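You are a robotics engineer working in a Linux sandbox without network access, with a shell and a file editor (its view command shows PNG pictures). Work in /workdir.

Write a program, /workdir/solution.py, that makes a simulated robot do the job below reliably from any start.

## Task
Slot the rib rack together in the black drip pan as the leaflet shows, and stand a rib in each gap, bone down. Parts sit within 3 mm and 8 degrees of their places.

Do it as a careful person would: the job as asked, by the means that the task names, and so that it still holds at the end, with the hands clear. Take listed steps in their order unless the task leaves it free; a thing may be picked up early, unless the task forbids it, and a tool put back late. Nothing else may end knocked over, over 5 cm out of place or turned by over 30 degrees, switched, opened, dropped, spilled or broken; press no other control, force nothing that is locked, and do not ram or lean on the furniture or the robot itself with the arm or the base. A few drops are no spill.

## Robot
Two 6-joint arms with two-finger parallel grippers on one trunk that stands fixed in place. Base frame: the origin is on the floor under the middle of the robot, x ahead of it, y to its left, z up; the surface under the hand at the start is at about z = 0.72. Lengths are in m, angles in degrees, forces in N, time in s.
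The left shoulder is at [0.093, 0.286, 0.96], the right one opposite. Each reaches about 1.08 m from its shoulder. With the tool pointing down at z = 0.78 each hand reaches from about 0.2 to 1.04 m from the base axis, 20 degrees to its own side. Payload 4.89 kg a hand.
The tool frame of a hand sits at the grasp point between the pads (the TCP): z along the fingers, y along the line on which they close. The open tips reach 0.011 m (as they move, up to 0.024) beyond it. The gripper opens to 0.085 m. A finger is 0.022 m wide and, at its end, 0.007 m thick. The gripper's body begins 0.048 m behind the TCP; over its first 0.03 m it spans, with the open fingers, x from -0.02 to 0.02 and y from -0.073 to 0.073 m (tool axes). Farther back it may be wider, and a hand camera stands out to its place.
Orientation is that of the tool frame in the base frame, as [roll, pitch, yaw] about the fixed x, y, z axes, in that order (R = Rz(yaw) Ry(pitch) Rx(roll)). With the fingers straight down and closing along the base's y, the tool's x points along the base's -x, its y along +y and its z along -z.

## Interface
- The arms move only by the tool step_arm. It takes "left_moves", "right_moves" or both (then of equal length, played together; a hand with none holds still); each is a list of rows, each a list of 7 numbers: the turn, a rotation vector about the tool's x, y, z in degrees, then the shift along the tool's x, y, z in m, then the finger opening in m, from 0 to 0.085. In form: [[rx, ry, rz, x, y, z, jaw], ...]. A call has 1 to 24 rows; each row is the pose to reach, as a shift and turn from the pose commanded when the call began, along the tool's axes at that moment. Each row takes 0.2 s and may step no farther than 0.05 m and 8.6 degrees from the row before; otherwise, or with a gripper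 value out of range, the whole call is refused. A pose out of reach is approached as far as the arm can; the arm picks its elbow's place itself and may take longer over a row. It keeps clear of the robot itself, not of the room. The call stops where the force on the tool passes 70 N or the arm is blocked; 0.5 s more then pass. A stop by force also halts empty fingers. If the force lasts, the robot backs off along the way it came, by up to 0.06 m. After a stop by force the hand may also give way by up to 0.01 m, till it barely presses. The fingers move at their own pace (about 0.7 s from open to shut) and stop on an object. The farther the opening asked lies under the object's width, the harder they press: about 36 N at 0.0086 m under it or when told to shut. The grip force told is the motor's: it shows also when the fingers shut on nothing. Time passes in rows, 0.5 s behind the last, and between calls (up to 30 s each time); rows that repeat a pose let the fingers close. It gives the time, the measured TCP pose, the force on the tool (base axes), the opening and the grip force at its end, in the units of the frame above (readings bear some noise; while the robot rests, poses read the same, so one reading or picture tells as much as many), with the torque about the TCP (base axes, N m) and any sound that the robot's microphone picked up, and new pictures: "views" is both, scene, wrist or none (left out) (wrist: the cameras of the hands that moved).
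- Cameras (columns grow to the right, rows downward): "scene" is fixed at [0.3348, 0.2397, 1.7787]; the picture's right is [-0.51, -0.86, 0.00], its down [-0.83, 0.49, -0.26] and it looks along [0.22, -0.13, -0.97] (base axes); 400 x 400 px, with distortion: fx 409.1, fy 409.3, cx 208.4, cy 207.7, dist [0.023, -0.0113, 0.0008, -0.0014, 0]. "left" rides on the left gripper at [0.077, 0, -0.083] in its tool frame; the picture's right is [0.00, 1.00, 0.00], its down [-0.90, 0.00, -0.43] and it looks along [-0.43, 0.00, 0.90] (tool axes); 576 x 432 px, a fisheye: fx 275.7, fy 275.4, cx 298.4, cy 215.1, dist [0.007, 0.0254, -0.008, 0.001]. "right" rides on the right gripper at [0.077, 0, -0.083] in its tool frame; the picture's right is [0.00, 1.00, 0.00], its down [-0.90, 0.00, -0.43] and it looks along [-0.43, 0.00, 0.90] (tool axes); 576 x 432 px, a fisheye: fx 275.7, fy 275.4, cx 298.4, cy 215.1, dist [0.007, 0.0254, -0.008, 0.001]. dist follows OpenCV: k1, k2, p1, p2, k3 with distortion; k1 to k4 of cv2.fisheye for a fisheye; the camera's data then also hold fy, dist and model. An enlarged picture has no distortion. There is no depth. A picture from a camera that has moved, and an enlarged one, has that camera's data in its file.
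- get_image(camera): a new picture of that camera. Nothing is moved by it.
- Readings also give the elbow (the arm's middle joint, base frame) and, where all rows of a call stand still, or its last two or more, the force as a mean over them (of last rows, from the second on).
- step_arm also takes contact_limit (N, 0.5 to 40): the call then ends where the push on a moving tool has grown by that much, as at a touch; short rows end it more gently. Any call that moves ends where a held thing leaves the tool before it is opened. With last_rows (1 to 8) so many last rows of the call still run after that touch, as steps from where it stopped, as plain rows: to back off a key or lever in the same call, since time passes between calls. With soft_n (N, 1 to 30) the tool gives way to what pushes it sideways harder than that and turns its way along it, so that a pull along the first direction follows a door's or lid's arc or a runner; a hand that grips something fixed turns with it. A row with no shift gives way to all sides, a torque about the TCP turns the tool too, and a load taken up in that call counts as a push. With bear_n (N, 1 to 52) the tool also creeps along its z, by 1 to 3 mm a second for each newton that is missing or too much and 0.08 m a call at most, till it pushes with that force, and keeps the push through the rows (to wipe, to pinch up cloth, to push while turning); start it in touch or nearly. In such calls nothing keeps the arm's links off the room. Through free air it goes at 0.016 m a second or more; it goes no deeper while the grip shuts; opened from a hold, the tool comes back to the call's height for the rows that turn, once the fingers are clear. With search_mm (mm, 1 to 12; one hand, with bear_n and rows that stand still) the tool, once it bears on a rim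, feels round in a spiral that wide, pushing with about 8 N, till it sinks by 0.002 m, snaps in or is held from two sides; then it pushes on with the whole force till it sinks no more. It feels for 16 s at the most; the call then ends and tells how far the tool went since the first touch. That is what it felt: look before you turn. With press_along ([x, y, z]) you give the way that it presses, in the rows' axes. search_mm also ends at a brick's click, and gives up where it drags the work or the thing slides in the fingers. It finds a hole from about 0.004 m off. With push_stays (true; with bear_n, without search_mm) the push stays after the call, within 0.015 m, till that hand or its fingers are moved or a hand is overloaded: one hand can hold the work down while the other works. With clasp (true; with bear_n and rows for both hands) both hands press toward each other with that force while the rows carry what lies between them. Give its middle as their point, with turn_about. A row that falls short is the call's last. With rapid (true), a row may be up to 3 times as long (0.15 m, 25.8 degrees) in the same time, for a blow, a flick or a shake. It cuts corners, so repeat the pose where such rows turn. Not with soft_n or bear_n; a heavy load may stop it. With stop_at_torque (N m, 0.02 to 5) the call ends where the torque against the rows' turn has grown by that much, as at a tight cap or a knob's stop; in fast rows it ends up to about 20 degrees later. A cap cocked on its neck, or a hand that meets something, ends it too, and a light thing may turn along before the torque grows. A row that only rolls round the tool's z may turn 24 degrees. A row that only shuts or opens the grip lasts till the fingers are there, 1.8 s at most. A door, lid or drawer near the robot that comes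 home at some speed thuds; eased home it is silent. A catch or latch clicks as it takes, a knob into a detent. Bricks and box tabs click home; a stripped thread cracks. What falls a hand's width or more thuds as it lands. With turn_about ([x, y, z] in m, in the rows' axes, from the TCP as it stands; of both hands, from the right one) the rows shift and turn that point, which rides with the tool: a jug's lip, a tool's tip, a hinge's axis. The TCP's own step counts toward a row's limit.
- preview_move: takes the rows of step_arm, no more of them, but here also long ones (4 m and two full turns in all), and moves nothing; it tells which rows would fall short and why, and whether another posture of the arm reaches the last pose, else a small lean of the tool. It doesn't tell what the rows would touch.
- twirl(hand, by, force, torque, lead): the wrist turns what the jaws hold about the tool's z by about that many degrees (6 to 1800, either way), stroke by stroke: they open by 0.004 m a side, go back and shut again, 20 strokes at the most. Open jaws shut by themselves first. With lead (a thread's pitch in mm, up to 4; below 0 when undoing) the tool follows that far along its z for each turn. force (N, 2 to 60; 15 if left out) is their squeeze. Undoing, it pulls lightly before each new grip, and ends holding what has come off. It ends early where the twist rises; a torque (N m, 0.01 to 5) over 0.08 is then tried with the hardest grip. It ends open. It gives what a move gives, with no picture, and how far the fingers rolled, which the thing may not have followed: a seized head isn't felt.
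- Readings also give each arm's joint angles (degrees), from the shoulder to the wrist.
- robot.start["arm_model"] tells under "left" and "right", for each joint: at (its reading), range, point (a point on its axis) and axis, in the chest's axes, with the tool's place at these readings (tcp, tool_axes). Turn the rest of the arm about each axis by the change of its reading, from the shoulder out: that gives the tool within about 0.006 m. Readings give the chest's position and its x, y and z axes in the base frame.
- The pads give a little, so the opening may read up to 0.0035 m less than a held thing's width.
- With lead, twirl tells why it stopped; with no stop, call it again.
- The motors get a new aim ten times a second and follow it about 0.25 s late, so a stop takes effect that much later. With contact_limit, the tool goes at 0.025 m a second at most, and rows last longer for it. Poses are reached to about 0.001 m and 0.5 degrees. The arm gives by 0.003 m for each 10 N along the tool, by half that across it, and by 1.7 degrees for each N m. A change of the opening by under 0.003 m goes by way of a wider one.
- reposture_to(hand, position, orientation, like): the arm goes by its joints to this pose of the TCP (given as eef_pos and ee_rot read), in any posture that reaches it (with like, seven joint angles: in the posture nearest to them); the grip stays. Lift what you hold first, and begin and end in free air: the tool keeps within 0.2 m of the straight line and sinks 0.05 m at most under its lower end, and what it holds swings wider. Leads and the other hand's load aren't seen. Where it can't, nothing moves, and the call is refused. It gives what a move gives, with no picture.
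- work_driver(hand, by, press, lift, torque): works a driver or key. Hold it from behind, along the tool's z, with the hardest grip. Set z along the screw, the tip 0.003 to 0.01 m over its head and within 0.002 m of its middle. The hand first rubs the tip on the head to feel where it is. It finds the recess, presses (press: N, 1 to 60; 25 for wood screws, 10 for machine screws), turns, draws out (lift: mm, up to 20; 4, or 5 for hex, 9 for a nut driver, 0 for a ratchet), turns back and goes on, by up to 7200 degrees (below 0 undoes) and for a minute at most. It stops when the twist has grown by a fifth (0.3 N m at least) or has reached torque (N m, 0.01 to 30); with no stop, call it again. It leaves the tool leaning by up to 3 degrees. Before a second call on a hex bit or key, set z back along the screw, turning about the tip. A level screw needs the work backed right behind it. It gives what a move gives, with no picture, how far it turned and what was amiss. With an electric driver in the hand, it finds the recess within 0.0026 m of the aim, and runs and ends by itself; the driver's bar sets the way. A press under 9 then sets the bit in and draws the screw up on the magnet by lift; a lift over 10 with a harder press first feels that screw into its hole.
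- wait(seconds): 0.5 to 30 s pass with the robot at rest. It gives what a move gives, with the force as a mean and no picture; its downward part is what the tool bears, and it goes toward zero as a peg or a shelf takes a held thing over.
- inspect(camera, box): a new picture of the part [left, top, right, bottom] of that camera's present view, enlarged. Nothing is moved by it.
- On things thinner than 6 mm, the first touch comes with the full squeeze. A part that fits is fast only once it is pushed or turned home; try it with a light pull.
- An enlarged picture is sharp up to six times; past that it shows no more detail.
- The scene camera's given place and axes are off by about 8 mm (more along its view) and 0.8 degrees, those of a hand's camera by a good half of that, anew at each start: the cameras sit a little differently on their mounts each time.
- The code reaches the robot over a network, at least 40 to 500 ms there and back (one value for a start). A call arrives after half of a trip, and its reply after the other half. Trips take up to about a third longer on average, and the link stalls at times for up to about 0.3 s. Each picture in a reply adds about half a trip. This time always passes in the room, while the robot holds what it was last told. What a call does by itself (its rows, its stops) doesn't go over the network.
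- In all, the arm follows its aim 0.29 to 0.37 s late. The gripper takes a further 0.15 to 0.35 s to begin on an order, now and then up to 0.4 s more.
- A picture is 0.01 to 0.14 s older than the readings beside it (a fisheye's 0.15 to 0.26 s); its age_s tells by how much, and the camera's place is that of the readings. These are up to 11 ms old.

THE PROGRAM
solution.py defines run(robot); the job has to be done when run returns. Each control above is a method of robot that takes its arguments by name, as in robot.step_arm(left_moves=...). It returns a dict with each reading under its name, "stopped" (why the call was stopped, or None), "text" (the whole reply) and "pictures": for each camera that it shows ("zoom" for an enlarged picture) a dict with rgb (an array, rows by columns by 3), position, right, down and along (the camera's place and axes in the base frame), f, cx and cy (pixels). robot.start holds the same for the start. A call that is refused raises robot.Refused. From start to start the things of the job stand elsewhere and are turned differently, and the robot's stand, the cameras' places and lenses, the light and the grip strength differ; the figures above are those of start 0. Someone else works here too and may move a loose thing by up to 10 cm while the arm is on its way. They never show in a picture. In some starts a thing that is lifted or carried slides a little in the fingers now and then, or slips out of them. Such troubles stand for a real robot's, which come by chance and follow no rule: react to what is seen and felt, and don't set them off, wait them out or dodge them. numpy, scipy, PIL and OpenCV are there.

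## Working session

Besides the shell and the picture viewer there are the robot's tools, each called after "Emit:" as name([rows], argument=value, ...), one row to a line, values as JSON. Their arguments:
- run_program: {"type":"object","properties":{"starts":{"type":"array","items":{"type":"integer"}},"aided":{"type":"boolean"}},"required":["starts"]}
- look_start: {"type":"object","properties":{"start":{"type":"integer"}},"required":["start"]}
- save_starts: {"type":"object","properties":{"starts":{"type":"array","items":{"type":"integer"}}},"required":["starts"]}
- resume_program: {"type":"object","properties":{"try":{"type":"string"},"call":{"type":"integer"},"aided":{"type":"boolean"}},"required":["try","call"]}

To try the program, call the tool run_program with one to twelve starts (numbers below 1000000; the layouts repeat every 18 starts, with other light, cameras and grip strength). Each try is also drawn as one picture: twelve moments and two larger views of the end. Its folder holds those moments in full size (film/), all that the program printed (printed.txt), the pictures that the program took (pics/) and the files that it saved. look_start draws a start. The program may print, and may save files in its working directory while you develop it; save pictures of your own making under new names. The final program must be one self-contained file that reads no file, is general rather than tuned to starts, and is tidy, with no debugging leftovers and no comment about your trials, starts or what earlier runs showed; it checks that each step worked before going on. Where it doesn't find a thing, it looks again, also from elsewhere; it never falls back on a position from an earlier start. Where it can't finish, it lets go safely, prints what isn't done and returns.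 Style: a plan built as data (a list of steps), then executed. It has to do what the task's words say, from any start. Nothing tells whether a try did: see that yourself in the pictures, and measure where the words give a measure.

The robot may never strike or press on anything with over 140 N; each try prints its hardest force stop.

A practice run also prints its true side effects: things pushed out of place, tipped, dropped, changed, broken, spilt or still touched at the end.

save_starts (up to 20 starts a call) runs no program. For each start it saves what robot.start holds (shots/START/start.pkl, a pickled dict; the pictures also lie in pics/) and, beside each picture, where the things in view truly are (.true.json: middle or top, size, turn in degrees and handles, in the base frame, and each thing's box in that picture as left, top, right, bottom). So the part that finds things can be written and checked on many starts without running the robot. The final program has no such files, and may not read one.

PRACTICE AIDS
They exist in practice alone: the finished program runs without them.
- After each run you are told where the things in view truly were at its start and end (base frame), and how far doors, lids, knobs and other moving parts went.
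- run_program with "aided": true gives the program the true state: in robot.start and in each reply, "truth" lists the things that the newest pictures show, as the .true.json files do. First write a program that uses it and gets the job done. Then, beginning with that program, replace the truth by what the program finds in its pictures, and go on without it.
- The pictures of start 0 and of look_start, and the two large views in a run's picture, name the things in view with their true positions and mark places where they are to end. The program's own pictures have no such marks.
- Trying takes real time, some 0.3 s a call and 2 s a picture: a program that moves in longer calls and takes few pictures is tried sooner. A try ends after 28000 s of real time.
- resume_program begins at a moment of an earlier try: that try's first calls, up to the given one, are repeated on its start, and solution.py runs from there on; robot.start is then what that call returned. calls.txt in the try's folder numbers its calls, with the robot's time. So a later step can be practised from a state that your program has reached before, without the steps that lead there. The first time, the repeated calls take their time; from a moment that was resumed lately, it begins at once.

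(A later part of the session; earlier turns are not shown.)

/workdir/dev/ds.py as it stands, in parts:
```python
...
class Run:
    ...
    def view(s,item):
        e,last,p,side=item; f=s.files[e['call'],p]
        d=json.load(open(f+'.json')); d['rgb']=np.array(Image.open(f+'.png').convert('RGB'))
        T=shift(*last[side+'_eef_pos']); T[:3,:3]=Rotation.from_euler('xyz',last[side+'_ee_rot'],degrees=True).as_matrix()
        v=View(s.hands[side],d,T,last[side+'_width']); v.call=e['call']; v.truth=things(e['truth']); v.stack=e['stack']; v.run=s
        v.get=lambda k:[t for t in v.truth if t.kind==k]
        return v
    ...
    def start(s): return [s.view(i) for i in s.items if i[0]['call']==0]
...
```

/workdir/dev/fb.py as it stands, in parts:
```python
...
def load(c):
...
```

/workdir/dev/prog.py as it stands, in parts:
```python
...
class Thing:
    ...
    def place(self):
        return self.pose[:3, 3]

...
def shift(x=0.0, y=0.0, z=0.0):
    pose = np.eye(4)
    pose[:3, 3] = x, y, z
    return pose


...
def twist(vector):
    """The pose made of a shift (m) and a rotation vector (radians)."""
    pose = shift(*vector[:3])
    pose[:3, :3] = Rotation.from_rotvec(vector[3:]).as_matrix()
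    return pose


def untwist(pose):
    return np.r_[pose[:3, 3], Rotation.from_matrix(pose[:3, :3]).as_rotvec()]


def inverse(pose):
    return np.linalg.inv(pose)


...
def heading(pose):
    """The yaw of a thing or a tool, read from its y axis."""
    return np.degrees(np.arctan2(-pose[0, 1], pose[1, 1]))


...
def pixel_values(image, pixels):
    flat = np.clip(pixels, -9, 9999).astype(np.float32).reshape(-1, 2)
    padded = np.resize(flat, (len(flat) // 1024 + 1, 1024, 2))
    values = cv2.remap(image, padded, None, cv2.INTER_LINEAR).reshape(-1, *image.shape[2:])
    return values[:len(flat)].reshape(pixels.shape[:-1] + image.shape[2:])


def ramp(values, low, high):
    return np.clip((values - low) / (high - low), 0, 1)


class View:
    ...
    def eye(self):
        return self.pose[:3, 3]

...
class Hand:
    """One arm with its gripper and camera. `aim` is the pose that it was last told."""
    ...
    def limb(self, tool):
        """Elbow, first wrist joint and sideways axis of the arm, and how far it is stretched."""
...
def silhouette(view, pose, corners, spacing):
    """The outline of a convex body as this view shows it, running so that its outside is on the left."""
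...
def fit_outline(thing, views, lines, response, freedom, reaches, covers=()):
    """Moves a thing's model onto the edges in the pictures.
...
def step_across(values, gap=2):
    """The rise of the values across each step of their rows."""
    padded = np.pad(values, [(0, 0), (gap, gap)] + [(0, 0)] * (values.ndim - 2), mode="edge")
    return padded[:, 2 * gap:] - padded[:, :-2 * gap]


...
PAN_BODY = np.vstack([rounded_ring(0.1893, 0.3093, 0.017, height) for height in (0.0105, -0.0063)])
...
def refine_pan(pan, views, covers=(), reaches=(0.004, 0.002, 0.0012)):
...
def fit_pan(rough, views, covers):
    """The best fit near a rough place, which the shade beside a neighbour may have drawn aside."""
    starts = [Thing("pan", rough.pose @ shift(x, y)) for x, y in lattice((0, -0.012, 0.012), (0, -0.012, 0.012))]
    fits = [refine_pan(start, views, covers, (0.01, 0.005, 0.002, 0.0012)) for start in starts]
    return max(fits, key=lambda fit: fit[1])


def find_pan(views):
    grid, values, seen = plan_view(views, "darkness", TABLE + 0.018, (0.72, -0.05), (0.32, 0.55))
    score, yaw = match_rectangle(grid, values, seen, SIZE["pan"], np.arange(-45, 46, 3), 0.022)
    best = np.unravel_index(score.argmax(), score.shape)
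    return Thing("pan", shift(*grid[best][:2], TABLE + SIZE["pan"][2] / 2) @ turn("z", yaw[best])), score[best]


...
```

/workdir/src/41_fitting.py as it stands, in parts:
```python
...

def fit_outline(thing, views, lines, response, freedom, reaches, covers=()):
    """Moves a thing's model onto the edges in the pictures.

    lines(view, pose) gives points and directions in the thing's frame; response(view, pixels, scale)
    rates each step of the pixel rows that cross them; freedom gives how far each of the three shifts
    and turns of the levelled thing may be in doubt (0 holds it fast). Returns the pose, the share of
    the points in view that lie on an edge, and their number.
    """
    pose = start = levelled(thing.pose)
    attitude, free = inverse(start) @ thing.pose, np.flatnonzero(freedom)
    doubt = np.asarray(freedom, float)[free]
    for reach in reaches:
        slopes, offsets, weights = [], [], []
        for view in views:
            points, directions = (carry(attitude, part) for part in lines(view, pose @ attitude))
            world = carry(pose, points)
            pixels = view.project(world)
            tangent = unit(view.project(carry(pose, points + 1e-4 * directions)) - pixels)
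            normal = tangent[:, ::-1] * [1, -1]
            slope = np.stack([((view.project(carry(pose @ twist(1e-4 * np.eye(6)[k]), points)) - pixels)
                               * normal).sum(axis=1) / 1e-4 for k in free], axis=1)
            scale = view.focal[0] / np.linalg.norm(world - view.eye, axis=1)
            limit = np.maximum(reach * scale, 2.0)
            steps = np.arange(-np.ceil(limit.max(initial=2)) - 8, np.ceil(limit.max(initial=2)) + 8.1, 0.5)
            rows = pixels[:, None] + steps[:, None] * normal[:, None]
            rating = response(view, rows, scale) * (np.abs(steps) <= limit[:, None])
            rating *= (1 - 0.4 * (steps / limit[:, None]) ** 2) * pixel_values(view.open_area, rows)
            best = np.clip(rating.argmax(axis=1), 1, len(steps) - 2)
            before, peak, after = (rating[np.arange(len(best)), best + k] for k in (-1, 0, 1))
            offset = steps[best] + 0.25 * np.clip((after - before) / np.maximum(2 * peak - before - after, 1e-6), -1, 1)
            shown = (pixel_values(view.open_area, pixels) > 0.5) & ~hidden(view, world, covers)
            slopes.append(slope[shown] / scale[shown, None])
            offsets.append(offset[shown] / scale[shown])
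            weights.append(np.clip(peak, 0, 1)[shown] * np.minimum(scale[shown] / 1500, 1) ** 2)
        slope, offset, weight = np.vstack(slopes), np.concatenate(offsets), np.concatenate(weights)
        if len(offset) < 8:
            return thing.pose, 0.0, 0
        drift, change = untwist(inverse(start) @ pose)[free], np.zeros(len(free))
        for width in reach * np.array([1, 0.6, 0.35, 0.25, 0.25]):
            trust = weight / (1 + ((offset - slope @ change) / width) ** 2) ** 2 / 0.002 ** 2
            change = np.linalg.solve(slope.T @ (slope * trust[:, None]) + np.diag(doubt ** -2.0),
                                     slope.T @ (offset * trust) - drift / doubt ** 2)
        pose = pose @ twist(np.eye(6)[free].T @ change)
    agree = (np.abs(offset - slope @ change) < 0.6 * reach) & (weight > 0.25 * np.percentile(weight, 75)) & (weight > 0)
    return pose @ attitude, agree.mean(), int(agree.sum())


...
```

View /tmp/m1.png

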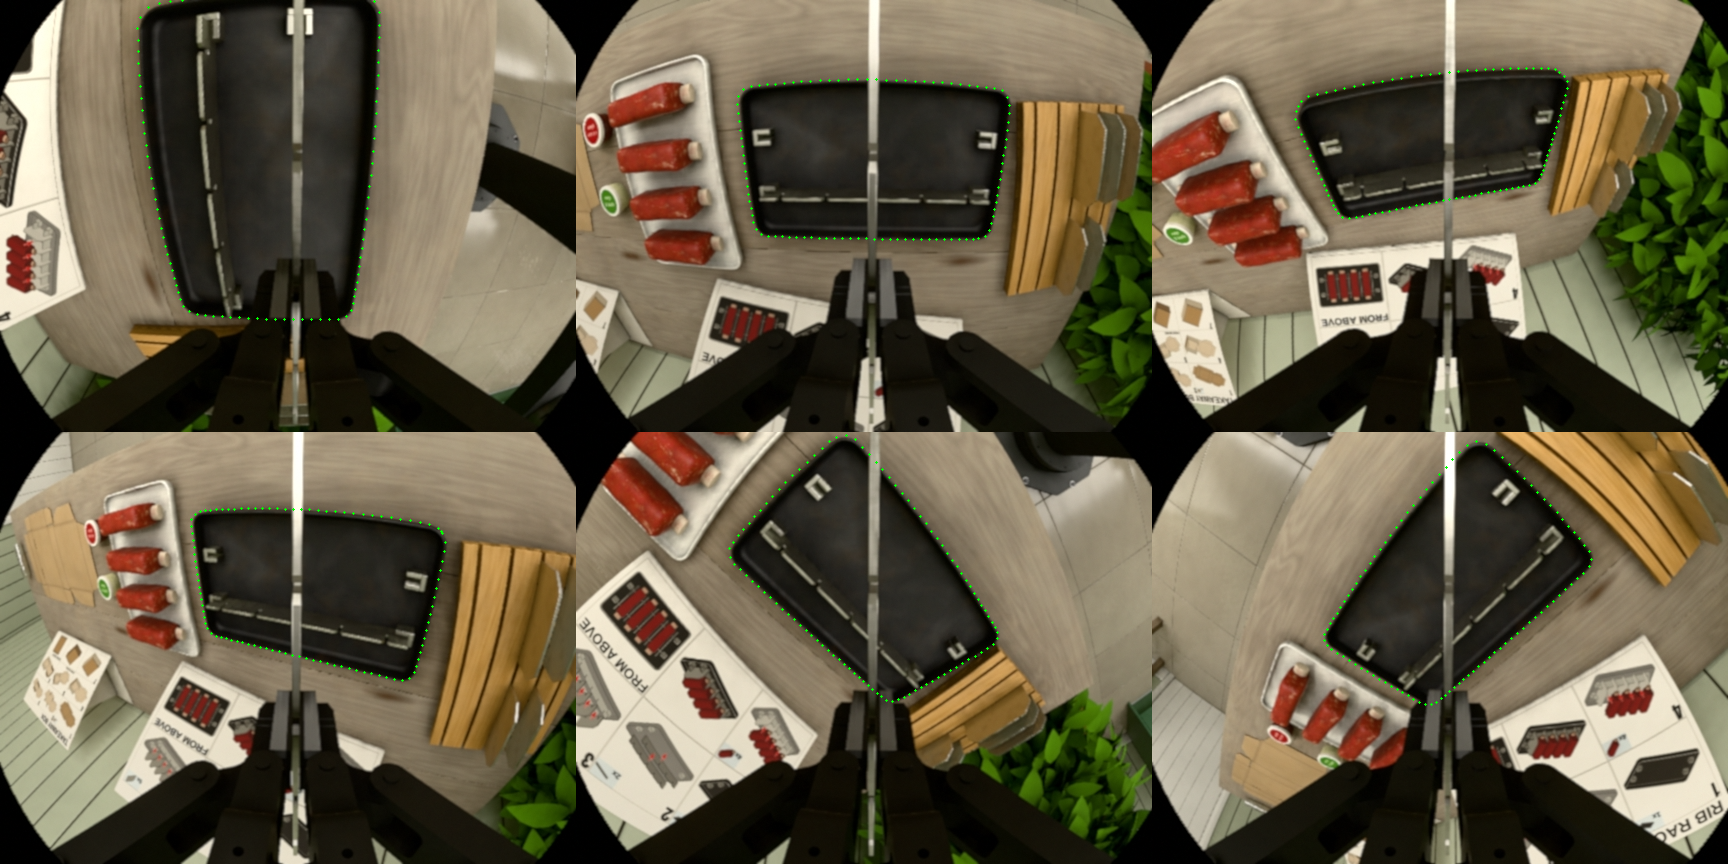

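```bash
cd /workdir/dev; export OMP_NUM_THREADS=1 OPENBLAS_NUM_THREADS=1; ls -d ../runs/*start175; cat > t.py <<'E'
from ds import *
np.set_printoptions(suppress=True,precision=2,linewidth=200)
for n in sorted(glob.glob('/workdir/runs/*start175')):
    r=Run(n)
    print(r.name,{k:np.r_[untwist(h.mount)[:3]*1000,np.degrees(untwist(h.mount)[3:])] for k,h in r.hands.items()})
    for e in r.log:
        if 'note' in e and e['note'][0] in('calibrate','locate_pan','check_pan'): print('   ',e['call'],e['note'][0],e['note'][1] if e['note'][0]=='calibrate' or isinstance(e['note'][1],str) else e['note'][1][:3,3]*1000)
r=Run('026_start175')
for it in r.items:
    v=r.view(it)
    if not v.get('pan') or v.call==0: continue
    p=v.get('pan')[0]
    pose,share,count=refine_pan(p,[v],[],(0.004,0.002,0.0012))
    print(v.call,v.hand.side,v.stack[2:5],(pose[:3,3]-p.place)*1000,round(heading(pose),2),round(share,2),count)
E
python3 t.py
```

```text
../runs/025_start175
../runs/026_start175
025_start175 {'left': array([-2.  ,  3.39,  1.24, -0.27,  0.13,  0.1 ]), 'right': array([ 1.92, -3.05,  9.88,  0.35, -0.12, -0.61])}
    26 calibrate 1609
    26 locate_pan [ 710.13 -105.4   732.  ]
    70 locate_pan [ 710.58 -105.05  732.  ]
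    105 check_pan [ 710.68 -104.84  732.  ]
    152 locate_pan [ 710.17 -106.88  732.  ]
    152 check_pan [ 710.17 -106.88  732.  ]
    192 locate_pan [ 710.7  -106.65  732.  ]
    192 check_pan [ 710.7  -106.65  732.  ]
    214 check_pan [ 710.35 -106.54  732.  ]
    260 locate_pan [ 710.58 -105.78  732.  ]
    381 check_pan [ 710.37 -105.35  732.  ]
    409 locate_pan [ 709.9  -104.47  732.  ]
    409 check_pan [ 709.9  -104.47  732.  ]
    431 locate_pan [ 710.12 -104.34  732.  ]
    551 locate_pan [ 710.   -104.45  732.  ]
    671 locate_pan [ 709.92 -104.39  732.  ]
    791 locate_pan [ 709.88 -104.42  732.  ]
    911 locate_pan [ 709.97 -104.35  732.  ]
    1031 locate_pan [ 709.91 -104.32  732.  ]
    1169 locate_pan [ 709.96 -104.27  732.  ]
    1307 locate_pan [ 709.87 -104.28  732.  ]
    1427 locate_pan [ 709.87 -104.41  732.  ]
    1547 locate_pan [ 710.18 -104.52  732.  ]
026_start175 {'left': array([-2.35,  3.39,  1.43, -0.29,  0.12,  0.05]), 'right': array([ 1.87, -2.95, 10.  ,  0.33, -0.13, -0.66])}
    26 calibrate 1671
    26 locate_pan [ 710.19 -105.82  732.  ]
    58 locate_pan [ 710.24 -104.91  732.  ]
    93 check_pan [ 710.35 -104.77  732.  ]
    140 locate_pan raised
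    140 check_pan raised
3 right ['survey', 'g', 'run'] [1.58 1.37 0.  ] 0.04 0.5 126
5 right ['survey', 'g', 'run'] [ 0.39 -0.28  0.  ] -0.01 0.77 144
7 right ['survey', 'g', 'run'] [ 1.   -0.08  0.  ] -0.43 0.67 168
9 right ['survey', 'g', 'run'] [0.34 1.64 0.  ] -0.05 0.83 194
11 right ['survey', 'g', 'run'] [1.88 2.51 0.  ] -0.21 0.76 165
13 right ['survey', 'g', 'run'] [0.36 0.78 0.  ] 0.1 0.99 126
16 left ['survey', 'g', 'run'] [1.84 0.98 0.  ] -0.02 0.64 154
18 left ['survey', 'g', 'run'] [0.8  1.27 0.  ] -0.25 0.98 204
20 left ['survey', 'g', 'run'] [-0.53  1.33  0.  ] -0.02 0.97 235
22 left ['survey', 'g', 'run'] [0.17 0.76 0.  ] -0.03 0.97 189
24 left ['survey', 'g', 'run'] [0.86 1.83 0.  ] 0.15 0.71 171
26 left ['survey', 'g', 'run'] [-0.44  1.34  0.  ] -0.03 0.97 243
29 right ['locate_plates', 'g', 'survey'] [0.26 1.43 0.  ] -0.4 0.7 153
31 right ['locate_plates', 'g', 'survey'] [-1.36  3.26  0.  ] -0.21 0.99 118
33 right ['locate_plates', 'g', 'survey'] [0.7  1.93 0.  ] 0.05 0.56 118
35 right ['g', 'fetch_plate', 'fit_plate'] [0.11 1.63 0.  ] -0.2 0.77 112
37 right ['g', 'fetch_plate', 'fit_plate'] [-1.01  1.39  0.  ] -0.23 1.0 116
39 right ['g', 'fetch_plate', 'fit_plate'] [-0.73  1.96  0.  ] -0.22 1.0 95
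48 right ['locate_plates', 'g', 'gather'] [0.82 1.59 0.  ] -0.37 0.51 112
50 right ['locate_plates', 'g', 'gather'] [-0.67  3.18  0.  ] -0.23 0.97 116
52 right ['locate_plates', 'g', 'gather'] [0.58 2.05 0.  ] 0.16 0.55 120
54 right ['study', 'locate_pan', 'g'] [1.28 2.27 0.  ] -0.17 0.5 121
56 right ['study', 'locate_pan', 'g'] [0.45 2.46 0.  ] -0.07 0.8 201
58 right ['study', 'locate_pan', 'g'] [-0.3   0.29  0.  ] -0.11 0.84 210
60 right ['study', 'locate_strays', 'gather'] [1.73 2.44 0.  ] -0.07 0.55 132
62 right ['study', 'locate_strays', 'gather'] [1.04 2.03 0.  ] -0.05 0.79 198
64 right ['study', 'locate_strays', 'gather'] [1.42 0.4  0.  ] -0.17 0.45 110
66 right ['study', 'locate_strays', 'gather'] [0.88 2.08 0.  ] -0.39 0.6 120
68 right ['study', 'locate_strays', 'gather'] [1.78 0.63 0.  ] -0.07 0.55 119
70 right ['study', 'locate_strays', 'gather'] [ 0.71 -0.07  0.  ] -0.09 0.76 189
72 right ['g', 'fetch_plate', 'fit_plate'] [1.48 2.27 0.  ] 0.2 0.98 141
74 right ['g', 'fetch_plate', 'fit_plate'] [2.11 0.54 0.  ] -0.21 0.54 99
76 right ['g', 'fetch_plate', 'fit_plate'] [1.59 0.11 0.  ] 0.32 0.75 113
93 left ['g', 'insert', 'fit_plate'] [0.51 2.4  0.  ] -0.24 0.98 157
105 right ['g', 'fetch_plate', 'fit_plate'] [-1.06  1.54  0.  ] -0.19 0.82 113
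107 right ['g', 'fetch_plate', 'fit_plate'] [-0.63  2.03  0.  ] -0.15 1.0 113
109 right ['g', 'fetch_plate', 'fit_plate'] [-0.89  2.12  0.  ] -0.23 1.0 91
116 right ['g', 'insert', 'fit_plate'] [1.05 1.71 0.  ] 0.05 0.58 86
118 right ['study', 'locate_pan', 'g'] [1.31 0.1  0.  ] -0.09 0.48 115
120 right ['study', 'locate_pan', 'g'] [0.53 2.39 0.  ] -0.03 0.64 161
122 right ['study', 'locate_pan', 'g'] [ 0.06 -0.03  0.  ] -0.03 0.7 174
124 right ['study', 'locate_pan', 'g'] [1.61 1.66 0.  ] 0.05 0.53 115
126 right ['study', 'locate_pan', 'g'] [1.45 0.4  0.  ] -0.11 0.53 112
128 right ['study', 'locate_pan', 'g'] [ 0.1  -0.44  0.  ] -0.1 0.72 181
130 right ['study', 'locate_pan', 'g'] [1.22 1.59 0.  ] -0.02 0.53 129
132 right ['study', 'locate_pan', 'g'] [0.52 2.07 0.  ] -0.05 0.6 151
134 right ['study', 'locate_pan', 'g'] [1.33 0.44 0.  ] -0.01 0.53 119
136 right ['study', 'locate_pan', 'g'] [1.21 0.38 0.  ] -0.1 0.48 115
138 right ['study', 'locate_pan', 'g'] [0.69 2.13 0.  ] -0.07 0.71 177
140 right ['study', 'locate_pan', 'g'] [0.5  0.24 0.  ] -0.03 0.5 126
```

```bash
cd /workdir/dev; export OMP_NUM_THREADS=1 OPENBLAS_NUM_THREADS=1; cat > t.py <<'E'
from ds import *
np.set_printoptions(suppress=True,precision=2,linewidth=200)
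def response(view, rows, scale):
    light = pixel_values(view.lightness, rows)
    return step_across(np.minimum(light, 1.0)) / 0.25 * (1 - ramp(np.roll(light, 6, axis=1), 0.4, 0.6))
r=Run('026_start175')
for it in r.items:
    v=r.view(it)
    if not v.get('pan') or v.call==0: continue
    p=v.get('pan')[0]
    pose,share,count=fit_outline(p,[v],lambda view, pose: silhouette(view, pose, PAN_BODY, 0.004), response,(0.05,0.05,0.01,0,0,0.3),(0.004,0.003,0.002,0.0012))
    print(v.call,v.hand.side,v.stack[2:5],(pose[:3,3]-p.place)*1000,round(heading(pose),2),round(share,2),count,round(v.eye[2],3))
E
python3 t.py
```

```text
3 right ['survey', 'g', 'run'] [ 1.56  1.7  -3.24] -0.03 0.97 243 1.041
5 right ['survey', 'g', 'run'] [ 0.91  0.84 -1.95] -0.07 0.91 170 0.963
7 right ['survey', 'g', 'run'] [ 1.27  1.27 -2.02] -0.24 0.94 235 0.996
9 right ['survey', 'g', 'run'] [ 0.63  1.72 -1.31] -0.03 0.99 231 0.948
11 right ['survey', 'g', 'run'] [ 1.4   1.17 -2.81] -0.13 0.86 188 1.091
13 right ['survey', 'g', 'run'] [ 0.97  0.58 -1.29] -0.11 1.0 128 0.959
16 left ['survey', 'g', 'run'] [ 1.78  0.61 -1.94] 0.01 0.7 169 1.051
18 left ['survey', 'g', 'run'] [ 0.69  1.21 -0.44] -0.17 0.95 197 0.973
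20 left ['survey', 'g', 'run'] [-0.33  1.23 -0.78] -0.03 1.0 242 1.005
22 left ['survey', 'g', 'run'] [0.11 0.8  0.12] -0.03 0.95 185 0.954
24 left ['survey', 'g', 'run'] [ 0.87  1.82 -2.01] 0.08 0.95 231 1.099
26 left ['survey', 'g', 'run'] [-0.13  1.35 -0.79] -0.02 0.99 247 0.969
29 right ['locate_plates', 'g', 'survey'] [ 0.75  0.89 -2.37] -0.03 0.99 220 0.982
31 right ['locate_plates', 'g', 'survey'] [-1.39  3.35  0.03] -0.22 1.0 119 0.958
33 right ['locate_plates', 'g', 'survey'] [ 0.85  0.5  -2.95] 0.01 0.98 209 0.992
35 right ['g', 'fetch_plate', 'fit_plate'] [ 0.97  1.94 -1.38] -0.21 0.98 143 0.929
37 right ['g', 'fetch_plate', 'fit_plate'] [-0.77  1.31 -0.41] -0.24 1.0 116 0.929
39 right ['g', 'fetch_plate', 'fit_plate'] [-0.87  2.02  0.18] -0.22 1.0 95 0.882
48 right ['locate_plates', 'g', 'gather'] [ 0.8   0.92 -2.7 ] -0.11 0.97 216 0.979
50 right ['locate_plates', 'g', 'gather'] [-0.53  3.06 -0.19] -0.22 0.97 118 0.959
52 right ['locate_plates', 'g', 'gather'] [ 0.72  0.68 -2.9 ] 0.08 0.97 212 0.993
54 right ['study', 'locate_pan', 'g'] [ 1.14  1.08 -2.75] -0.15 0.9 217 1.041
56 right ['study', 'locate_pan', 'g'] [ 1.28  1.82 -1.39] -0.09 0.96 241 0.961
58 right ['study', 'locate_pan', 'g'] [ 0.09  0.5  -1.12] -0.08 0.98 245 1.005
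60 right ['study', 'locate_strays', 'gather'] [ 1.19  1.09 -2.55] -0.08 0.9 218 1.011
62 right ['study', 'locate_strays', 'gather'] [ 1.45  1.23 -1.42] -0.04 0.96 241 0.943
64 right ['study', 'locate_strays', 'gather'] [ 1.15  0.67 -2.36] -0.2 0.96 233 0.98
66 right ['study', 'locate_strays', 'gather'] [ 1.03  1.08 -2.27] 0.02 0.92 185 0.994
68 right ['study', 'locate_strays', 'gather'] [ 1.44  1.08 -2.09] -0.19 1.0 216 0.995
70 right ['study', 'locate_strays', 'gather'] [ 1.3   0.82 -1.67] -0.09 0.98 245 0.937
72 right ['g', 'fetch_plate', 'fit_plate'] [ 1.91  1.19 -1.62] -0.21 1.0 150 0.933
74 right ['g', 'fetch_plate', 'fit_plate'] [ 1.62  1.41 -1.84] -0.29 1.0 185 0.933
76 right ['g', 'fetch_plate', 'fit_plate'] [ 1.68  1.55 -1.45] -0.32 1.0 151 0.876
93 left ['g', 'insert', 'fit_plate'] [0.58 2.67 0.16] -0.24 0.97 155 0.94
105 right ['g', 'fetch_plate', 'fit_plate'] [ 1.15 -0.77 -3.53] -0.16 0.93 135 0.934
107 right ['g', 'fetch_plate', 'fit_plate'] [ 0.62  1.29 -2.02] -0.17 1.0 115 0.933
109 right ['g', 'fetch_plate', 'fit_plate'] [-1.24  2.33  0.44] -0.22 1.0 91 0.887
116 right ['g', 'insert', 'fit_plate'] [ 0.75  1.2  -1.97] -0.04 1.0 151 0.954
118 right ['study', 'locate_pan', 'g'] [ 1.04  0.86 -3.09] -0.1 0.95 230 1.042
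120 right ['study', 'locate_pan', 'g'] [ 1.67  1.47 -2.38] -0.02 0.97 242 0.998
122 right ['study', 'locate_pan', 'g'] [ 0.46  0.39 -2.14] -0.05 0.96 241 1.026
124 right ['study', 'locate_pan', 'g'] [ 1.52  1.14 -3.45] 0.06 0.97 210 1.028
126 right ['study', 'locate_pan', 'g'] [ 1.34  0.81 -2.95] -0.13 0.96 204 1.029
128 right ['study', 'locate_pan', 'g'] [ 1.39  0.56 -2.34] -0.08 0.96 241 0.995
130 right ['study', 'locate_pan', 'g'] [ 0.71  1.53 -2.84] -0.02 0.9 218 1.039
132 right ['study', 'locate_pan', 'g'] [ 1.13  0.99 -2.23] -0.05 0.97 243 1.016
134 right ['study', 'locate_pan', 'g'] [ 0.81  0.81 -2.58] -0.06 0.93 209 1.039
136 right ['study', 'locate_pan', 'g'] [ 0.96  1.2  -2.95] -0.12 0.97 235 1.043
138 right ['study', 'locate_pan', 'g'] [ 1.71  1.35 -2.14] -0.06 0.96 239 0.998
140 right ['study', 'locate_pan', 'g'] [ 0.96  0.8  -3.13] -0.05 0.96 239 1.026
```

```bash
cd /workdir; cp -r src /tmp/src_026; python3 - <<'E'
import re
p='src/41_fitting.py'; s=open(p).read()
s=s.replace('''def fit_outline(thing, views, lines, response, freedom, reaches, covers=()):''','''def fit_outline(thing, views, lines, response, freedom, reaches, covers=(), blur=0.001):''')
s=s.replace('''    and turns of the levelled thing may be in doubt (0 holds it fast). Returns the pose, the share of
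    the points in view that lie on an edge, and their number.
''','''    and turns of the levelled thing may be in doubt (0 holds it fast), and blur by how many pixels its
    whole outline may seem to swell or shrink. Returns the pose, the share of the points in view that
    lie on an edge, and their number.
''')
s=s.replace('''    doubt = np.asarray(freedom, float)[free]
''','''    doubt, swell = np.r_[np.asarray(freedom, float)[free], blur], 0.0
''')
s=s.replace('''                               * normal).sum(axis=1) / 1e-4 for k in free], axis=1)''','''                               * normal).sum(axis=1) / 1e-4 for k in free] + [np.ones(len(pixels))], axis=1)''')
s=s.replace('''        drift, change = untwist(inverse(start) @ pose)[free], np.zeros(len(free))''','''        drift, change = np.r_[untwist(inverse(start) @ pose)[free], 0], np.r_[np.zeros(len(free)), swell]''')
s=s.replace('''        pose = pose @ twist(np.eye(6)[free].T @ change)
''','''        pose, swell = pose @ twist(np.eye(6)[free].T @ change[:-1]), change[-1]
''')
open(p,'w').write(s)
p='src/42_pan.py'; s=open(p).read()
s=s.replace('''PAN_BODY, 0.004), response,
                       LEVEL, reaches, covers)''','''PAN_BODY, 0.004), response,
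                       LEVEL, reaches, covers, blur=0.5)''')
open(p,'w').write(s)
E
cd dev; export OMP_NUM_THREADS=1 OPENBLAS_NUM_THREADS=1; cat > t.py <<'E'
from ds import *
from multiprocessing import Pool
np.set_printoptions(suppress=True,precision=2,linewidth=200)
def response(view, rows, scale):
    light = pixel_values(view.lightness, rows)
    return step_across(np.minimum(light, 1.0)) / 0.25 * (1 - ramp(np.roll(light, 6, axis=1), 0.4, 0.6))
def one(d):
    r=Run(d); out={}
    its=[i for i in r.items if ('lower' in i[0]['stack'] or 'check_rib' in i[0]['stack']) and 'locate_pan' not in i[0]['stack'] and 'gather_ribs' not in i[0]['stack']][:16]
    for it in its:
        v=r.view(it)
        if not v.get('pan'): continue
        p=v.get('pan')[0]
        cov=[t for t in v.truth if t.kind!='pan' and t.tilt<5]
        for name,fr,blur in (('old',LEVEL,0.001),('b.2',LEVEL,0.2),('b.5',LEVEL,0.5),('z',(0.05,0.05,0.002,0,0,0.3),0.001)):
            pose,share,count=fit_outline(p,[v],lambda view, pose: silhouette(view, pose, PAN_BODY, 0.004), response,fr,(0.004,0.002,0.0012),cov,blur)
            out.setdefault(name,[]).append([*((pose[:2,3]-p.place[:2])*1000),share,count])
    return r.name,{k:np.array(x) for k,x in out.items()}
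ds=[d for p in('023_*','024_*','025_*','026_*','021_*','022_*') for d in sorted(glob.glob('/workdir/runs/'+p)) if os.path.exists(d+'/mount.pkl')]
res=Pool(2).map(one,ds)
for n,o in res:
    if o: print(n,len(o['old']),*[f"| {k} m{np.median(x[:,:2],0)} sd{x[:,:2].std(0)} sh{x[:,2].min():.2f}" for k,x in o.items() if k in('old','b.5')])
for k in res[0][1]:
    A=np.vstack([o[k] for n,o in res if o]); D=np.vstack([o[k][:,:2]-np.median(o[k][:,:2],0) for n,o in res if o])
    print(k,'rms',np.sqrt((A[:,:2]**2).mean(0)),'mean',A[:,:2].mean(0),'p95',np.percentile(np.abs(A[:,:2]),95,0),'within',D.std(0),'share<.68',(A[:,2]<.68).mean(),np.percentile(A[:,2],(1,5,50)))
E
time python3 t.py
```

```text
023_start132 16 | old m[ 1.16 -1.31] sd[0.51 0.57] sh0.76 | b.5 m[ 1.15 -1.31] sd[0.49 0.61] sh0.83
023_start142 16 | old m[0.61 0.16] sd[0.28 0.19] sh0.95 | b.5 m[0.58 0.16] sd[0.25 0.22] sh0.96
023_start20 16 | old m[ 0.93 -0.66] sd[0.38 0.39] sh0.85 | b.5 m[ 0.82 -0.65] sd[0.35 0.36] sh0.89
023_start31 16 | old m[0.8  0.32] sd[0.37 0.38] sh0.53 | b.5 m[0.4  0.46] sd[0.38 0.42] sh0.75
023_start48 16 | old m[1.53 0.57] sd[0.54 0.38] sh0.67 | b.5 m[1.28 0.86] sd[0.51 0.27] sh0.79
023_start5 16 | old m[1.32 0.57] sd[0.54 0.31] sh0.61 | b.5 m[0.95 0.62] sd[0.54 0.31] sh0.77
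023_start50 16 | old m[0.23 0.28] sd[0.46 0.73] sh0.57 | b.5 m[0.15 0.22] sd[0.43 0.67] sh0.72
023_start76 16 | old m[ 0.78 -0.52] sd[0.41 0.46] sh0.77 | b.5 m[ 0.72 -0.52] sd[0.4  0.28] sh0.78
023_start80 16 | old m[ 0.7  -0.07] sd[0.59 0.29] sh0.86 | b.5 m[ 0.63 -0.05] sd[0.59 0.3 ] sh0.86
024_start148 13 | old m[0.65 0.7 ] sd[0.36 0.2 ] sh0.91 | b.5 m[0.68 0.7 ] sd[0.32 0.2 ] sh0.91
024_start150 16 | old m[0.39 1.3 ] sd[0.3  1.07] sh0.72 | b.5 m[0.37 1.3 ] sd[0.31 1.02] sh0.86
024_start151 16 | old m[0.95 1.03] sd[0.46 0.26] sh0.78 | b.5 m[0.85 0.97] sd[0.48 0.24] sh0.77
024_start153 12 | old m[-0.09  0.08] sd[0.4  0.74] sh0.75 | b.5 m[-0.11  0.12] sd[0.35 0.76] sh0.79
024_start155 16 | old m[-0.29 -0.44] sd[0.58 0.34] sh0.85 | b.5 m[-0.31 -0.37] sd[0.57 0.38] sh0.84
024_start157 16 | old m[ 0.27 -0.76] sd[0.43 0.66] sh0.76 | b.5 m[ 0.26 -0.75] sd[0.42 0.69] sh0.78
024_start166 16 | old m[0.24 0.47] sd[0.46 0.25] sh0.88 | b.5 m[0.08 0.48] sd[0.41 0.22] sh0.89
024_start168 16 | old m[0.59 0.99] sd[0.32 0.61] sh0.77 | b.5 m[0.48 1.05] sd[0.36 0.64] sh0.83
024_start171 16 | old m[ 0.88 -0.9 ] sd[0.42 0.25] sh0.89 | b.5 m[ 0.83 -0.9 ] sd[0.38 0.29] sh0.90
024_start173 16 | old m[ 0.87 -0.2 ] sd[0.42 0.85] sh0.85 | b.5 m[ 0.87 -0.14] sd[0.41 0.77] sh0.84
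025_start174 7 | old m[-1.08  0.75] sd[0.31 0.42] sh0.78 | b.5 m[-0.96  0.75] sd[0.3  0.43] sh0.78
025_start175 6 | old m[0.75 1.93] sd[0.95 0.67] sh0.53 | b.5 m[0.11 2.12] sd[0.74 0.67] sh0.65
025_start176 8 | old m[-0.05  1.18] sd[0.75 0.27] sh0.53 | b.5 m[-0.07  1.29] sd[0.48 0.2 ] sh0.62
025_start177 8 | old m[-0.42  0.69] sd[0.55 0.5 ] sh0.53 | b.5 m[-0.36  0.78] sd[0.43 0.47] sh0.70
025_start178 7 | old m[0.79 0.36] sd[0.28 0.41] sh0.67 | b.5 m[0.8 0.4] sd[0.27 0.41] sh0.91
025_start179 8 | old m[ 0.18 -0.63] sd[0.38 0.72] sh0.82 | b.5 m[ 0.14 -0.69] sd[0.39 0.75] sh0.82
025_start180 8 | old m[0.32 0.14] sd[0.57 0.43] sh0.67 | b.5 m[0.18 0.28] sd[0.59 0.42] sh0.65
025_start181 7 | old m[0.51 1.01] sd[0.38 0.75] sh0.68 | b.5 m[0.49 1.21] sd[0.31 1.03] sh0.80
025_start182 5 | old m[-0.41  0.83] sd[0.25 0.26] sh0.99 | b.5 m[-0.41  0.88] sd[0.23 0.27] sh0.98
025_start183 7 | old m[-0.16  1.21] sd[0.32 0.61] sh0.88 | b.5 m[-0.16  1.21] sd[0.29 0.53] sh0.89
026_start148 16 | old m[0.9  0.41] sd[0.34 0.35] sh0.89 | b.5 m[0.84 0.43] sd[0.32 0.36] sh0.95
026_start153 16 | old m[-0.28  0.28] sd[0.56 0.22] sh0.86 | b.5 m[-0.31  0.28] sd[0.54 0.27] sh0.86
026_start175 2 | old m[0.78 2.06] sd[0.27 0.35] sh0.58 | b.5 m[0.48 2.01] sd[0.06 0.47] sh0.98
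026_start176 7 | old m[-0.61  1.3 ] sd[0.27 0.29] sh0.63 | b.5 m[-0.46  1.31] sd[0.32 0.28] sh0.69
026_start182 1 | old m[-0.19  0.6 ] sd[0. 0.] sh0.80 | b.5 m[-0.04  0.47] sd[0. 0.] sh0.87
026_start184 4 | old m[0.49 0.44] sd[0.52 0.1 ] sh0.84 | b.5 m[0.42 0.33] sd[0.39 0.2 ] sh0.92
026_start185 16 | old m[1.38 0.1 ] sd[0.22 0.6 ] sh0.57 | b.5 m[1.19 0.2 ] sd[0.25 0.42] sh0.86
026_start186 16 | old m[0.48 0.03] sd[0.51 0.84] sh0.79 | b.5 m[0.35 0.03] sd[0.45 0.83] sh0.92
026_start187 14 | old m[ 0.7 -0.6] sd[0.38 0.33] sh0.90 | b.5 m[ 0.62 -0.72] sd[0.35 0.3 ] sh0.89
026_start188 16 | old m[1.24 0.07] sd[0.35 0.19] sh0.80 | b.5 m[1.1  0.11] sd[0.33 0.19] sh0.82
021_start126 16 | old m[0.68 1.35] sd[0.71 0.41] sh0.61 | b.5 m[0.37 1.41] sd[0.76 0.36] sh0.73
021_start127 16 | old m[ 0.38 -0.12] sd[0.38 0.41] sh0.82 | b.5 m[ 0.26 -0.05] sd[0.39 0.4 ] sh0.88
021_start128 16 | old m[0.48 0.64] sd[0.19 0.22] sh0.86 | b.5 m[0.4  0.67] sd[0.22 0.26] sh0.87
021_start132 6 | old m[ 0.52 -0.78] sd[0.41 1.03] sh0.90 | b.5 m[ 0.57 -0.77] sd[0.4  1.08] sh0.90
021_start136 16 | old m[ 1.47 -0.5 ] sd[0.49 0.42] sh0.79 | b.5 m[ 1.37 -0.52] sd[0.5  0.38] sh0.80
021_start137 16 | old m[0.05 0.1 ] sd[0.49 0.56] sh0.70 | b.5 m[-0.07  0.08] sd[0.55 0.53] sh0.69
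021_start142 16 | old m[0.68 0.56] sd[0.34 0.28] sh0.81 | b.5 m[0.57 0.52] sd[0.33 0.23] sh0.85
old rms [0.87 0.86] mean [0.57 0.17] p95 [1.6 1.6] within [0.46 0.52] share<.68 0.03460207612456748 [0.57 0.72 0.96]
b.2 rms [0.86 0.86] mean [0.55 0.18] p95 [1.55 1.6 ] within [0.46 0.51] share<.68 0.02422145328719723 [0.6  0.74 0.96]
b.5 rms [0.81 0.86] mean [0.49 0.2 ] p95 [1.51 1.59] within [0.44 0.51] share<.68 0.005190311418685121 [0.7  0.8  0.98]
z rms [0.87 0.86] mean [0.6  0.18] p95 [1.63 1.56] within [0.44 0.51] share<.68 0.012110726643598616 [0.68 0.83 0.98]
real	0m26.265s
user	0m49.776s
sys	0m1.123s
```

```bash
cd /workdir/dev; export OMP_NUM_THREADS=1 OPENBLAS_NUM_THREADS=1; sed -i "s/('b.2',LEVEL,0.2)/('b1',LEVEL,1.0),('b2',LEVEL,2.0)/" t.py; python3 t.py | tail -5; cat > t2.py <<'E'
from ds import *
from multiprocessing import Pool
import prog
def one(d):
    r=Run(d); out=[]
    its=[i for i in r.items if 'locate_pan' in i[0]['stack']]
    for k in range(0,min(len(its),12),3):
        vs=[r.view(i) for i in its[k:k+3]]
        if not vs[0].get('pan'): continue
        p=vs[0].get('pan')[0]; cov=[t for t in vs[0].truth if t.kind not in('pan','stand') and t.tilt<5]
        pan,score=find_pan(vs); pose,share,count=fit_pan(pan,vs,cov)
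        out.append([*((pose[:2,3]-p.place[:2])*1000),share,count,score])
    return r.name,np.array(out)
ds=[d for p in('023_*','024_*','025_*','026_*') for d in sorted(glob.glob('/workdir/runs/'+p)) if os.path.exists(d+'/mount.pkl')]
res=Pool(2).map(one,ds)
A=np.vstack([o for n,o in res if len(o)])
print(len(A),'rms',np.sqrt((A[:,:2]**2).mean(0)),'max',np.abs(A[:,:2]).max(0),np.percentile(A[:,2],(0,5,50)),np.percentile(A[:,4],(0,5,50)))
E
python3 t2.py
```

```text
old rms [0.87 0.86] mean [0.57 0.17] p95 [1.6 1.6] within [0.46 0.52] share<.68 0.03460207612456748 [0.57 0.72 0.96]
b1 rms [0.76 0.88] mean [0.44 0.21] p95 [1.42 1.6 ] within [0.43 0.51] share<.68 0.005190311418685121 [0.76 0.86 0.99]
b2 rms [0.73 0.88] mean [0.38 0.19] p95 [1.42 1.67] within [0.45 0.52] share<.68 0.0017301038062283738 [0.78 0.88 0.99]
b.5 rms [0.81 0.86] mean [0.49 0.2 ] p95 [1.51 1.59] within [0.44 0.51] share<.68 0.005190311418685121 [0.7  0.8  0.98]
z rms [0.87 0.86] mean [0.6  0.18] p95 [1.63 1.56] within [0.44 0.51] share<.68 0.012110726643598616 [0.68 0.83 0.98]
111 rms [0.62 0.77] max [1.75 1.65] [0.79 0.82 0.92] [0.6  0.71 0.84]
```

```bash
cd /workdir/dev; python3 lg.py 026_start187 335 372 rib | cut -c1-300; cat ../runs/026_start187/printed.txt
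```

```text
  !! 74 155.7 ['bear_down', 'work_in', 'insert'] [] stopped in row 2 (left hand): it sank and bears again, or is held from two sides; the comm
  !! 169 325.1 ['go', 'travel', 'carry'] ['heard: thud'] 
  !! 235 446.4 ['bear_down', 'work_in', 'insert'] [] stopped in row 2 (left hand): it sank and bears again, or is held from two sides; the comm
335 650.5 r go travel [0.7616, 0.0643, 0.8674] [-179.9, 1.2, -179.9] w 0.0378 F [-0.3, -0.3, -1.9]  (0.762, 0.064, 0.837, -180.0, 1) (0.76, 0.176, 0.786, 1.0, 0) (0.923, -0.017, 0.746, -65.0, 180) (0.76, 0.12, 0.786, 0.0, 0)
336 653.8 r lower bring_rib [0.7611, 0.0637, 0.8186] [-179.9, 1.2, -179.9] w 0.0378 F [0.3, 0.8, -1.9]  (0.761, 0.064, 0.788, -180.0, 1)
337 655.4 r lower bring_rib [0.7614, 0.0648, 0.8173] [-179.9, 1.1, -179.9] w 0.0378 F [-0.3, -0.4, -1.4] STOP (0.762, 0.065, 0.787, -180.0, 1)
337 655 lower a rib in gap 3 [0.7614 0.0644 0.8155] [0.     0.0004 0.0018]
338 657.0 r set_jaw let_go [0.7614, 0.0648, 0.8174] [-179.9, 1.2, -179.9] w 0.0416 F [1.0, 0.1, 0.4]  (0.762, 0.065, 0.786, -180.0, 0) (0.76, 0.121, 0.786, 0.0, 0)
339 658.7 r let_go bring_rib [0.7607, 0.0651, 0.8545] [-179.9, 1.2, -179.9] w 0.0416 F [-0.3, 0.9, -0.4]  
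340 660.8 r go travel [0.7608, 0.0638, 0.8926] [-180.0, 0.0, -179.9] w 0.0853 F [0.9, 0.3, 0.1]  
341 pic r look check_rib 
341 661 check_pan [0.7608 0.0922 0.732 ]
341 661 confirm rib 0.0008 [0.7614 0.0642 0.786 ]
342 667.2 r go park [0.4191, -0.5483, 1.0502] [179.8, 0.1, -179.9] w 0.0853 F [0.1, -1.1, -0.6]  
343 672.1 l go travel [0.9178, -0.0133, 0.875] [-179.9, 27.7, 115.2] w 0.0658 F [-1.6, 0.3, -0.6]  
344 pic l look take 
344 672 confirm rib 0.0012 [ 0.9242 -0.0168  0.746 ]
345 674.3 l take rearrange [0.9202, -0.0123, 0.8196] [179.9, 27.9, 114.5] w 0.0658 F [0.2, -0.2, -0.7]  
346 pic l look take 
346 674 confirm rib 0.0003 [ 0.9239 -0.0168  0.746 ]
347 675.8 l close_on take [0.9208, -0.0115, 0.8147] [179.9, 27.9, 114.6] w 0.0658 F [0.2, 0.3, 0.6]  
348 678.1 l close_on take [0.9221, -0.0119, 0.7806] [179.9, 27.9, 114.6] w 0.0658 F [0.0, -0.3, 0.1]  
349 679.8 l set_jaw close_on [0.9223, -0.0118, 0.7807] [179.9, 27.9, 114.1] w 0.0379 F [0.3, -0.7, 0.5]  (0.924, -0.017, 0.746, -65.0, 180)
349 680 close_on rib left True 0.0379 [ 0.3 -0.7  0.5]
350 681.0 l lift _arming [0.9216, -0.0106, 0.8006] [179.9, 27.9, 114.1] w 0.0379 F [0.7, 0.0, -2.3]  (0.924, -0.015, 0.766, -65.0, 180)
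351 682.5 l go travel [0.9205, -0.0116, 0.8964] [180.0, 27.9, 114.1] w 0.0379 F [-0.5, -0.6, -2.1]  (0.923, -0.017, 0.862, -65.0, 180)
351 682 take rib left left [ 0.9239 -0.0168  0.746 ] 1.9282
352 685.2 l go travel [0.8841, -0.2048, 0.8865] [122.0, 15.7, 72.4] w 0.0379 F [-0.5, -0.4, -1.9]  (0.913, -0.207, 0.866, -84.0, 125)
  !! 353 686.9 ['go', 'travel', 'carry'] ['the left forearm leant on something, up to 76 N'] stopped in row 3 (left hand): the arm was blocked (forearm on something outside); the comm
353 686.9 l go travel [0.885, -0.2078, 0.8383] [120.1, 16.1, 71.7] w 0.0379 F [0.8, -2.1, 3.1] STOP (0.914, -0.211, 0.819, -84.0, 124) (0.761, 0.121, 0.786, 0.0, 0) (0.761, 0.176, 0.786, 1.0, 0) (0.763, 0.064, 0.786, -180.0, 1)
  !! 354 688.1 ['go', 'travel', 'carry'] ['the left forearm leant on something, up to 25 N'] 
354 688.1 l go travel [0.887, -0.2072, 0.8638] [120.7, 16.0, 72.0] w 0.0379 F [0.2, 0.0, -2.2]  (0.916, -0.21, 0.844, -84.0, 124) (0.762, 0.066, 0.786, 180.0, 0)
  !! 355 689.4 ['go', 'travel', 'carry'] ['the left forearm leant on something, up to 27 N'] stopped in row 2 (left hand): the arm was blocked (forearm on something outside); the comm
355 689.4 l go travel [0.8849, -0.2073, 0.8321] [121.2, 16.2, 72.0] w 0.0379 F [-0.3, -0.6, -2.7] STOP (0.763, 0.066, 0.786, 180.0, 0) (0.914, -0.21, 0.812, -84.0, 125)
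  !! 356 690.5 ['go', 'travel', 'carry'] ['the left forearm leant on something, up to 9 N'] 
356 690.5 l go travel [0.8851, -0.2057, 0.8606] [121.4, 16.2, 72.1] w 0.0379 F [-0.1, 0.1, -2.8]  (0.914, -0.209, 0.841, -84.0, 125)
356 690 set_down raised Trouble("the left hand's way is blocked")
357 693.2 l go travel [0.9199, -0.0125, 0.8973] [179.7, 28.0, 114.3] w 0.0379 F [-0.8, 0.0, -2.1]  (0.923, -0.018, 0.862, -65.0, 180)
358 694.7 l go travel [0.9225, -0.013, 0.8112] [179.7, 27.9, 114.2] w 0.0379 F [-0.4, 1.1, -1.9]  (0.925, -0.018, 0.777, -65.0, 180)
359 697.6 l set_down put_back [0.9225, -0.0127, 0.7808] [179.7, 27.8, 114.2] w 0.0379 F [0.3, 1.0, -1.3] STOP (0.925, -0.018, 0.746, -65.0, 180)
360 699.3 l set_jaw let_go [0.9225, -0.0128, 0.7809] [179.7, 27.8, 114.2] w 0.0414 F [0.1, 0.2, -0.2]  
361 700.8 l let_go set_down [0.9226, -0.0129, 0.8169] [179.7, 27.8, 114.2] w 0.0414 F [-0.3, 0.1, 0.8]  
362 702.1 l set_down put_back [0.923, -0.014, 0.8661] [179.7, 27.7, 114.2] w 0.0414 F [0.3, 0.7, -0.3]  
362 702 set_down [ 0.9239 -0.0168  0.746 ]
363 703.9 l withdraw _run [0.922, -0.0131, 0.8936] [180.0, 27.6, 114.4] w 0.085 F [0.7, 0.5, -0.4]  
364 709.2 l go park [0.3598, 0.3845, 1.0524] [-179.7, -0.2, 180.0] w 0.085 F [-0.2, -0.9, 0.1]  
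365 710.3 r withdraw _run [0.4197, -0.5482, 1.0502] [180.0, 0.0, -179.9] w 0.0853 F [-0.1, -0.6, 0.7]  
Stopped: the left hand's way is blocked. Not done: a rib in gap 4; the last look at the ribs; hands clear.
```

```bash
cd /workdir; sed -i 's/blur=0.5)/blur=1.5)/' src/42_pan.py; cd dev; cat > t.py <<'E'
from ds import *
np.set_printoptions(suppress=True,precision=3,linewidth=200)
r=Run('026_start187')
st=pickle.load(open('/workdir/shots/0/start.pkl','rb'))
class R: start=st
h=Hand(R,'left')
for e in r.log:
    if 'note' in e or not 351<=e['call']<=356: continue
    T=shift(*e['left_eef_pos']); T[:3,:3]=Rotation.from_euler('xyz',e['left_ee_rot'],degrees=True).as_matrix()
    print(e['call'],e['left_joint angles'],e['left_elbow'],e['chest position'],h.limb(T),T[:3,2])
print(st['arm_model']['left'])
for e in r.log:
    if 'note' in e and e['note'][0]=='survey': print(e['note'])
E
python3 t.py; ls ../runs/026_start187/film; grep -n "35[0-9]" ../runs/026_start187/calls.txt | head
```

```text
351 [13.2, 64.9, 0.0, 33.9, 116.6, 68.2, -49.3] [0.4318, 0.3258, 1.1404] [0.0002, 0.0, 0.9599] (array([0.435, 0.332, 1.14 ]), array([0.812, 0.244, 1.08 ]), array([0.228, 0.974, 0.   ]), np.float64(0.7816044629221017)) [ 0.191 -0.427 -0.884]
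352 [30.4, 73.7, 0.0, 39.6, 172.7, 92.7, -70.1] [0.4091, 0.2078, 1.0798] [0.0002, -0.0001, 0.9599] (array([0.412, 0.214, 1.079]), array([0.723, 0.032, 0.924]), array([0.505, 0.863, 0.   ]), np.float64(0.7687778946568612)) [ 0.765 -0.393 -0.51 ]
353 [30.5, 79.3, 0.0, 36.7, 177.2, 92.7, -70.1] [0.4162, 0.2045, 1.0398] [-0.0007, -0.0001, 0.9601] (array([0.42 , 0.208, 1.04 ]), array([0.723, 0.03 , 0.867]), array([0.507, 0.862, 0.   ]), np.float64(0.7749167851411366)) [ 0.778 -0.404 -0.482]
354 [30.4, 76.8, 0.0, 37.5, 174.9, 92.7, -70.0] [0.4142, 0.205, 1.0564] [-0.0001, 0.0002, 0.9601] (array([0.417, 0.211, 1.057]), array([0.725, 0.03 , 0.895]), array([0.506, 0.863, 0.   ]), np.float64(0.7736247260466967)) [ 0.774 -0.4   -0.491]
355 [30.4, 79.4, 0.0, 36.8, 176.2, 92.5, -69.8] [0.4163, 0.2027, 1.0369] [-0.0002, 0.0001, 0.9601] (array([0.42 , 0.209, 1.039]), array([0.724, 0.031, 0.866]), array([0.506, 0.863, 0.   ]), np.float64(0.7751242358679331)) [ 0.769 -0.402 -0.497]
356 [30.3, 76.4, 0.0, 38.5, 174.9, 92.4, -69.8] [0.4123, 0.2071, 1.06] [-0.0, 0.0002, 0.9601] (array([0.417, 0.212, 1.06 ]), array([0.724, 0.032, 0.895]), array([0.504, 0.863, 0.   ]), np.float64(0.7713608076393362)) [ 0.768 -0.401 -0.5  ]
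{'at': [-13.71, 1.43, 0.0, 108.27, 109.69, 90.0, -13.71], 'range': [[-170.0, 170.0], [-95.0, 112.0], [0.0, 0.0], [2.0, 164.0], [-66.0, 273.0], [-170.0, 170.0], [-175.0, 175.0]], 'point': [[0.06, 0.42, 0.0], [0.0927, 0.2859, 0.0], [0.0927, 0.2859, 0.0], [0.0719, 0.4157, 0.4249], [0.4305, 0.5032, 0.2928], [0.4606, 0.3798, 0.2928], [0.5577, 0.4035, 0.1928]], 'axis': [[0.0, 0.0, -1.0], [-0.237, 0.9715, 0.0], [0.0, 0.0, 0.0], [-0.237, 0.9715, 0.0], [0.237, -0.9715, 0.0], [0.9715, 0.237, 0.0], [0.0, 0.0, 1.0]], 'slides': [False, False, False, False, False, False, False], 'tcp': [0.5577, 0.4035, 0.0507], 'tool_axes': [[-1.0, 0.0, 0.0], [0.0, 1.0, 0.0], [0.0, 0.0, -1.0]]}
('survey', 4, array([[-0.053, -0.938,  0.342,  1.118],
       [ 0.999, -0.049,  0.018,  0.076],
       [ 0.   ,  0.342,  0.94 ,  0.838],
       [ 0.   ,  0.   ,  0.   ,  1.   ]]))
00_0s.png
01_29s.png
02_78s.png
03_106s.png
04_133s.png
05_170s.png
06_226s.png
07_283s.png
08_351s.png
09_448s.png
10_589s.png
11_710s.png
185:185 351.4 s step_arm
186:186 351.7 s get_image
187:187 354.6 s step_arm
188:188 354.8 s get_image
189:189 358.2 s step_arm
190:190 358.5 s get_image
350:350 681.0 s step_arm
351:351 682.5 s step_arm
352:352 685.2 s step_arm
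353:353 686.9 s step_arm
```

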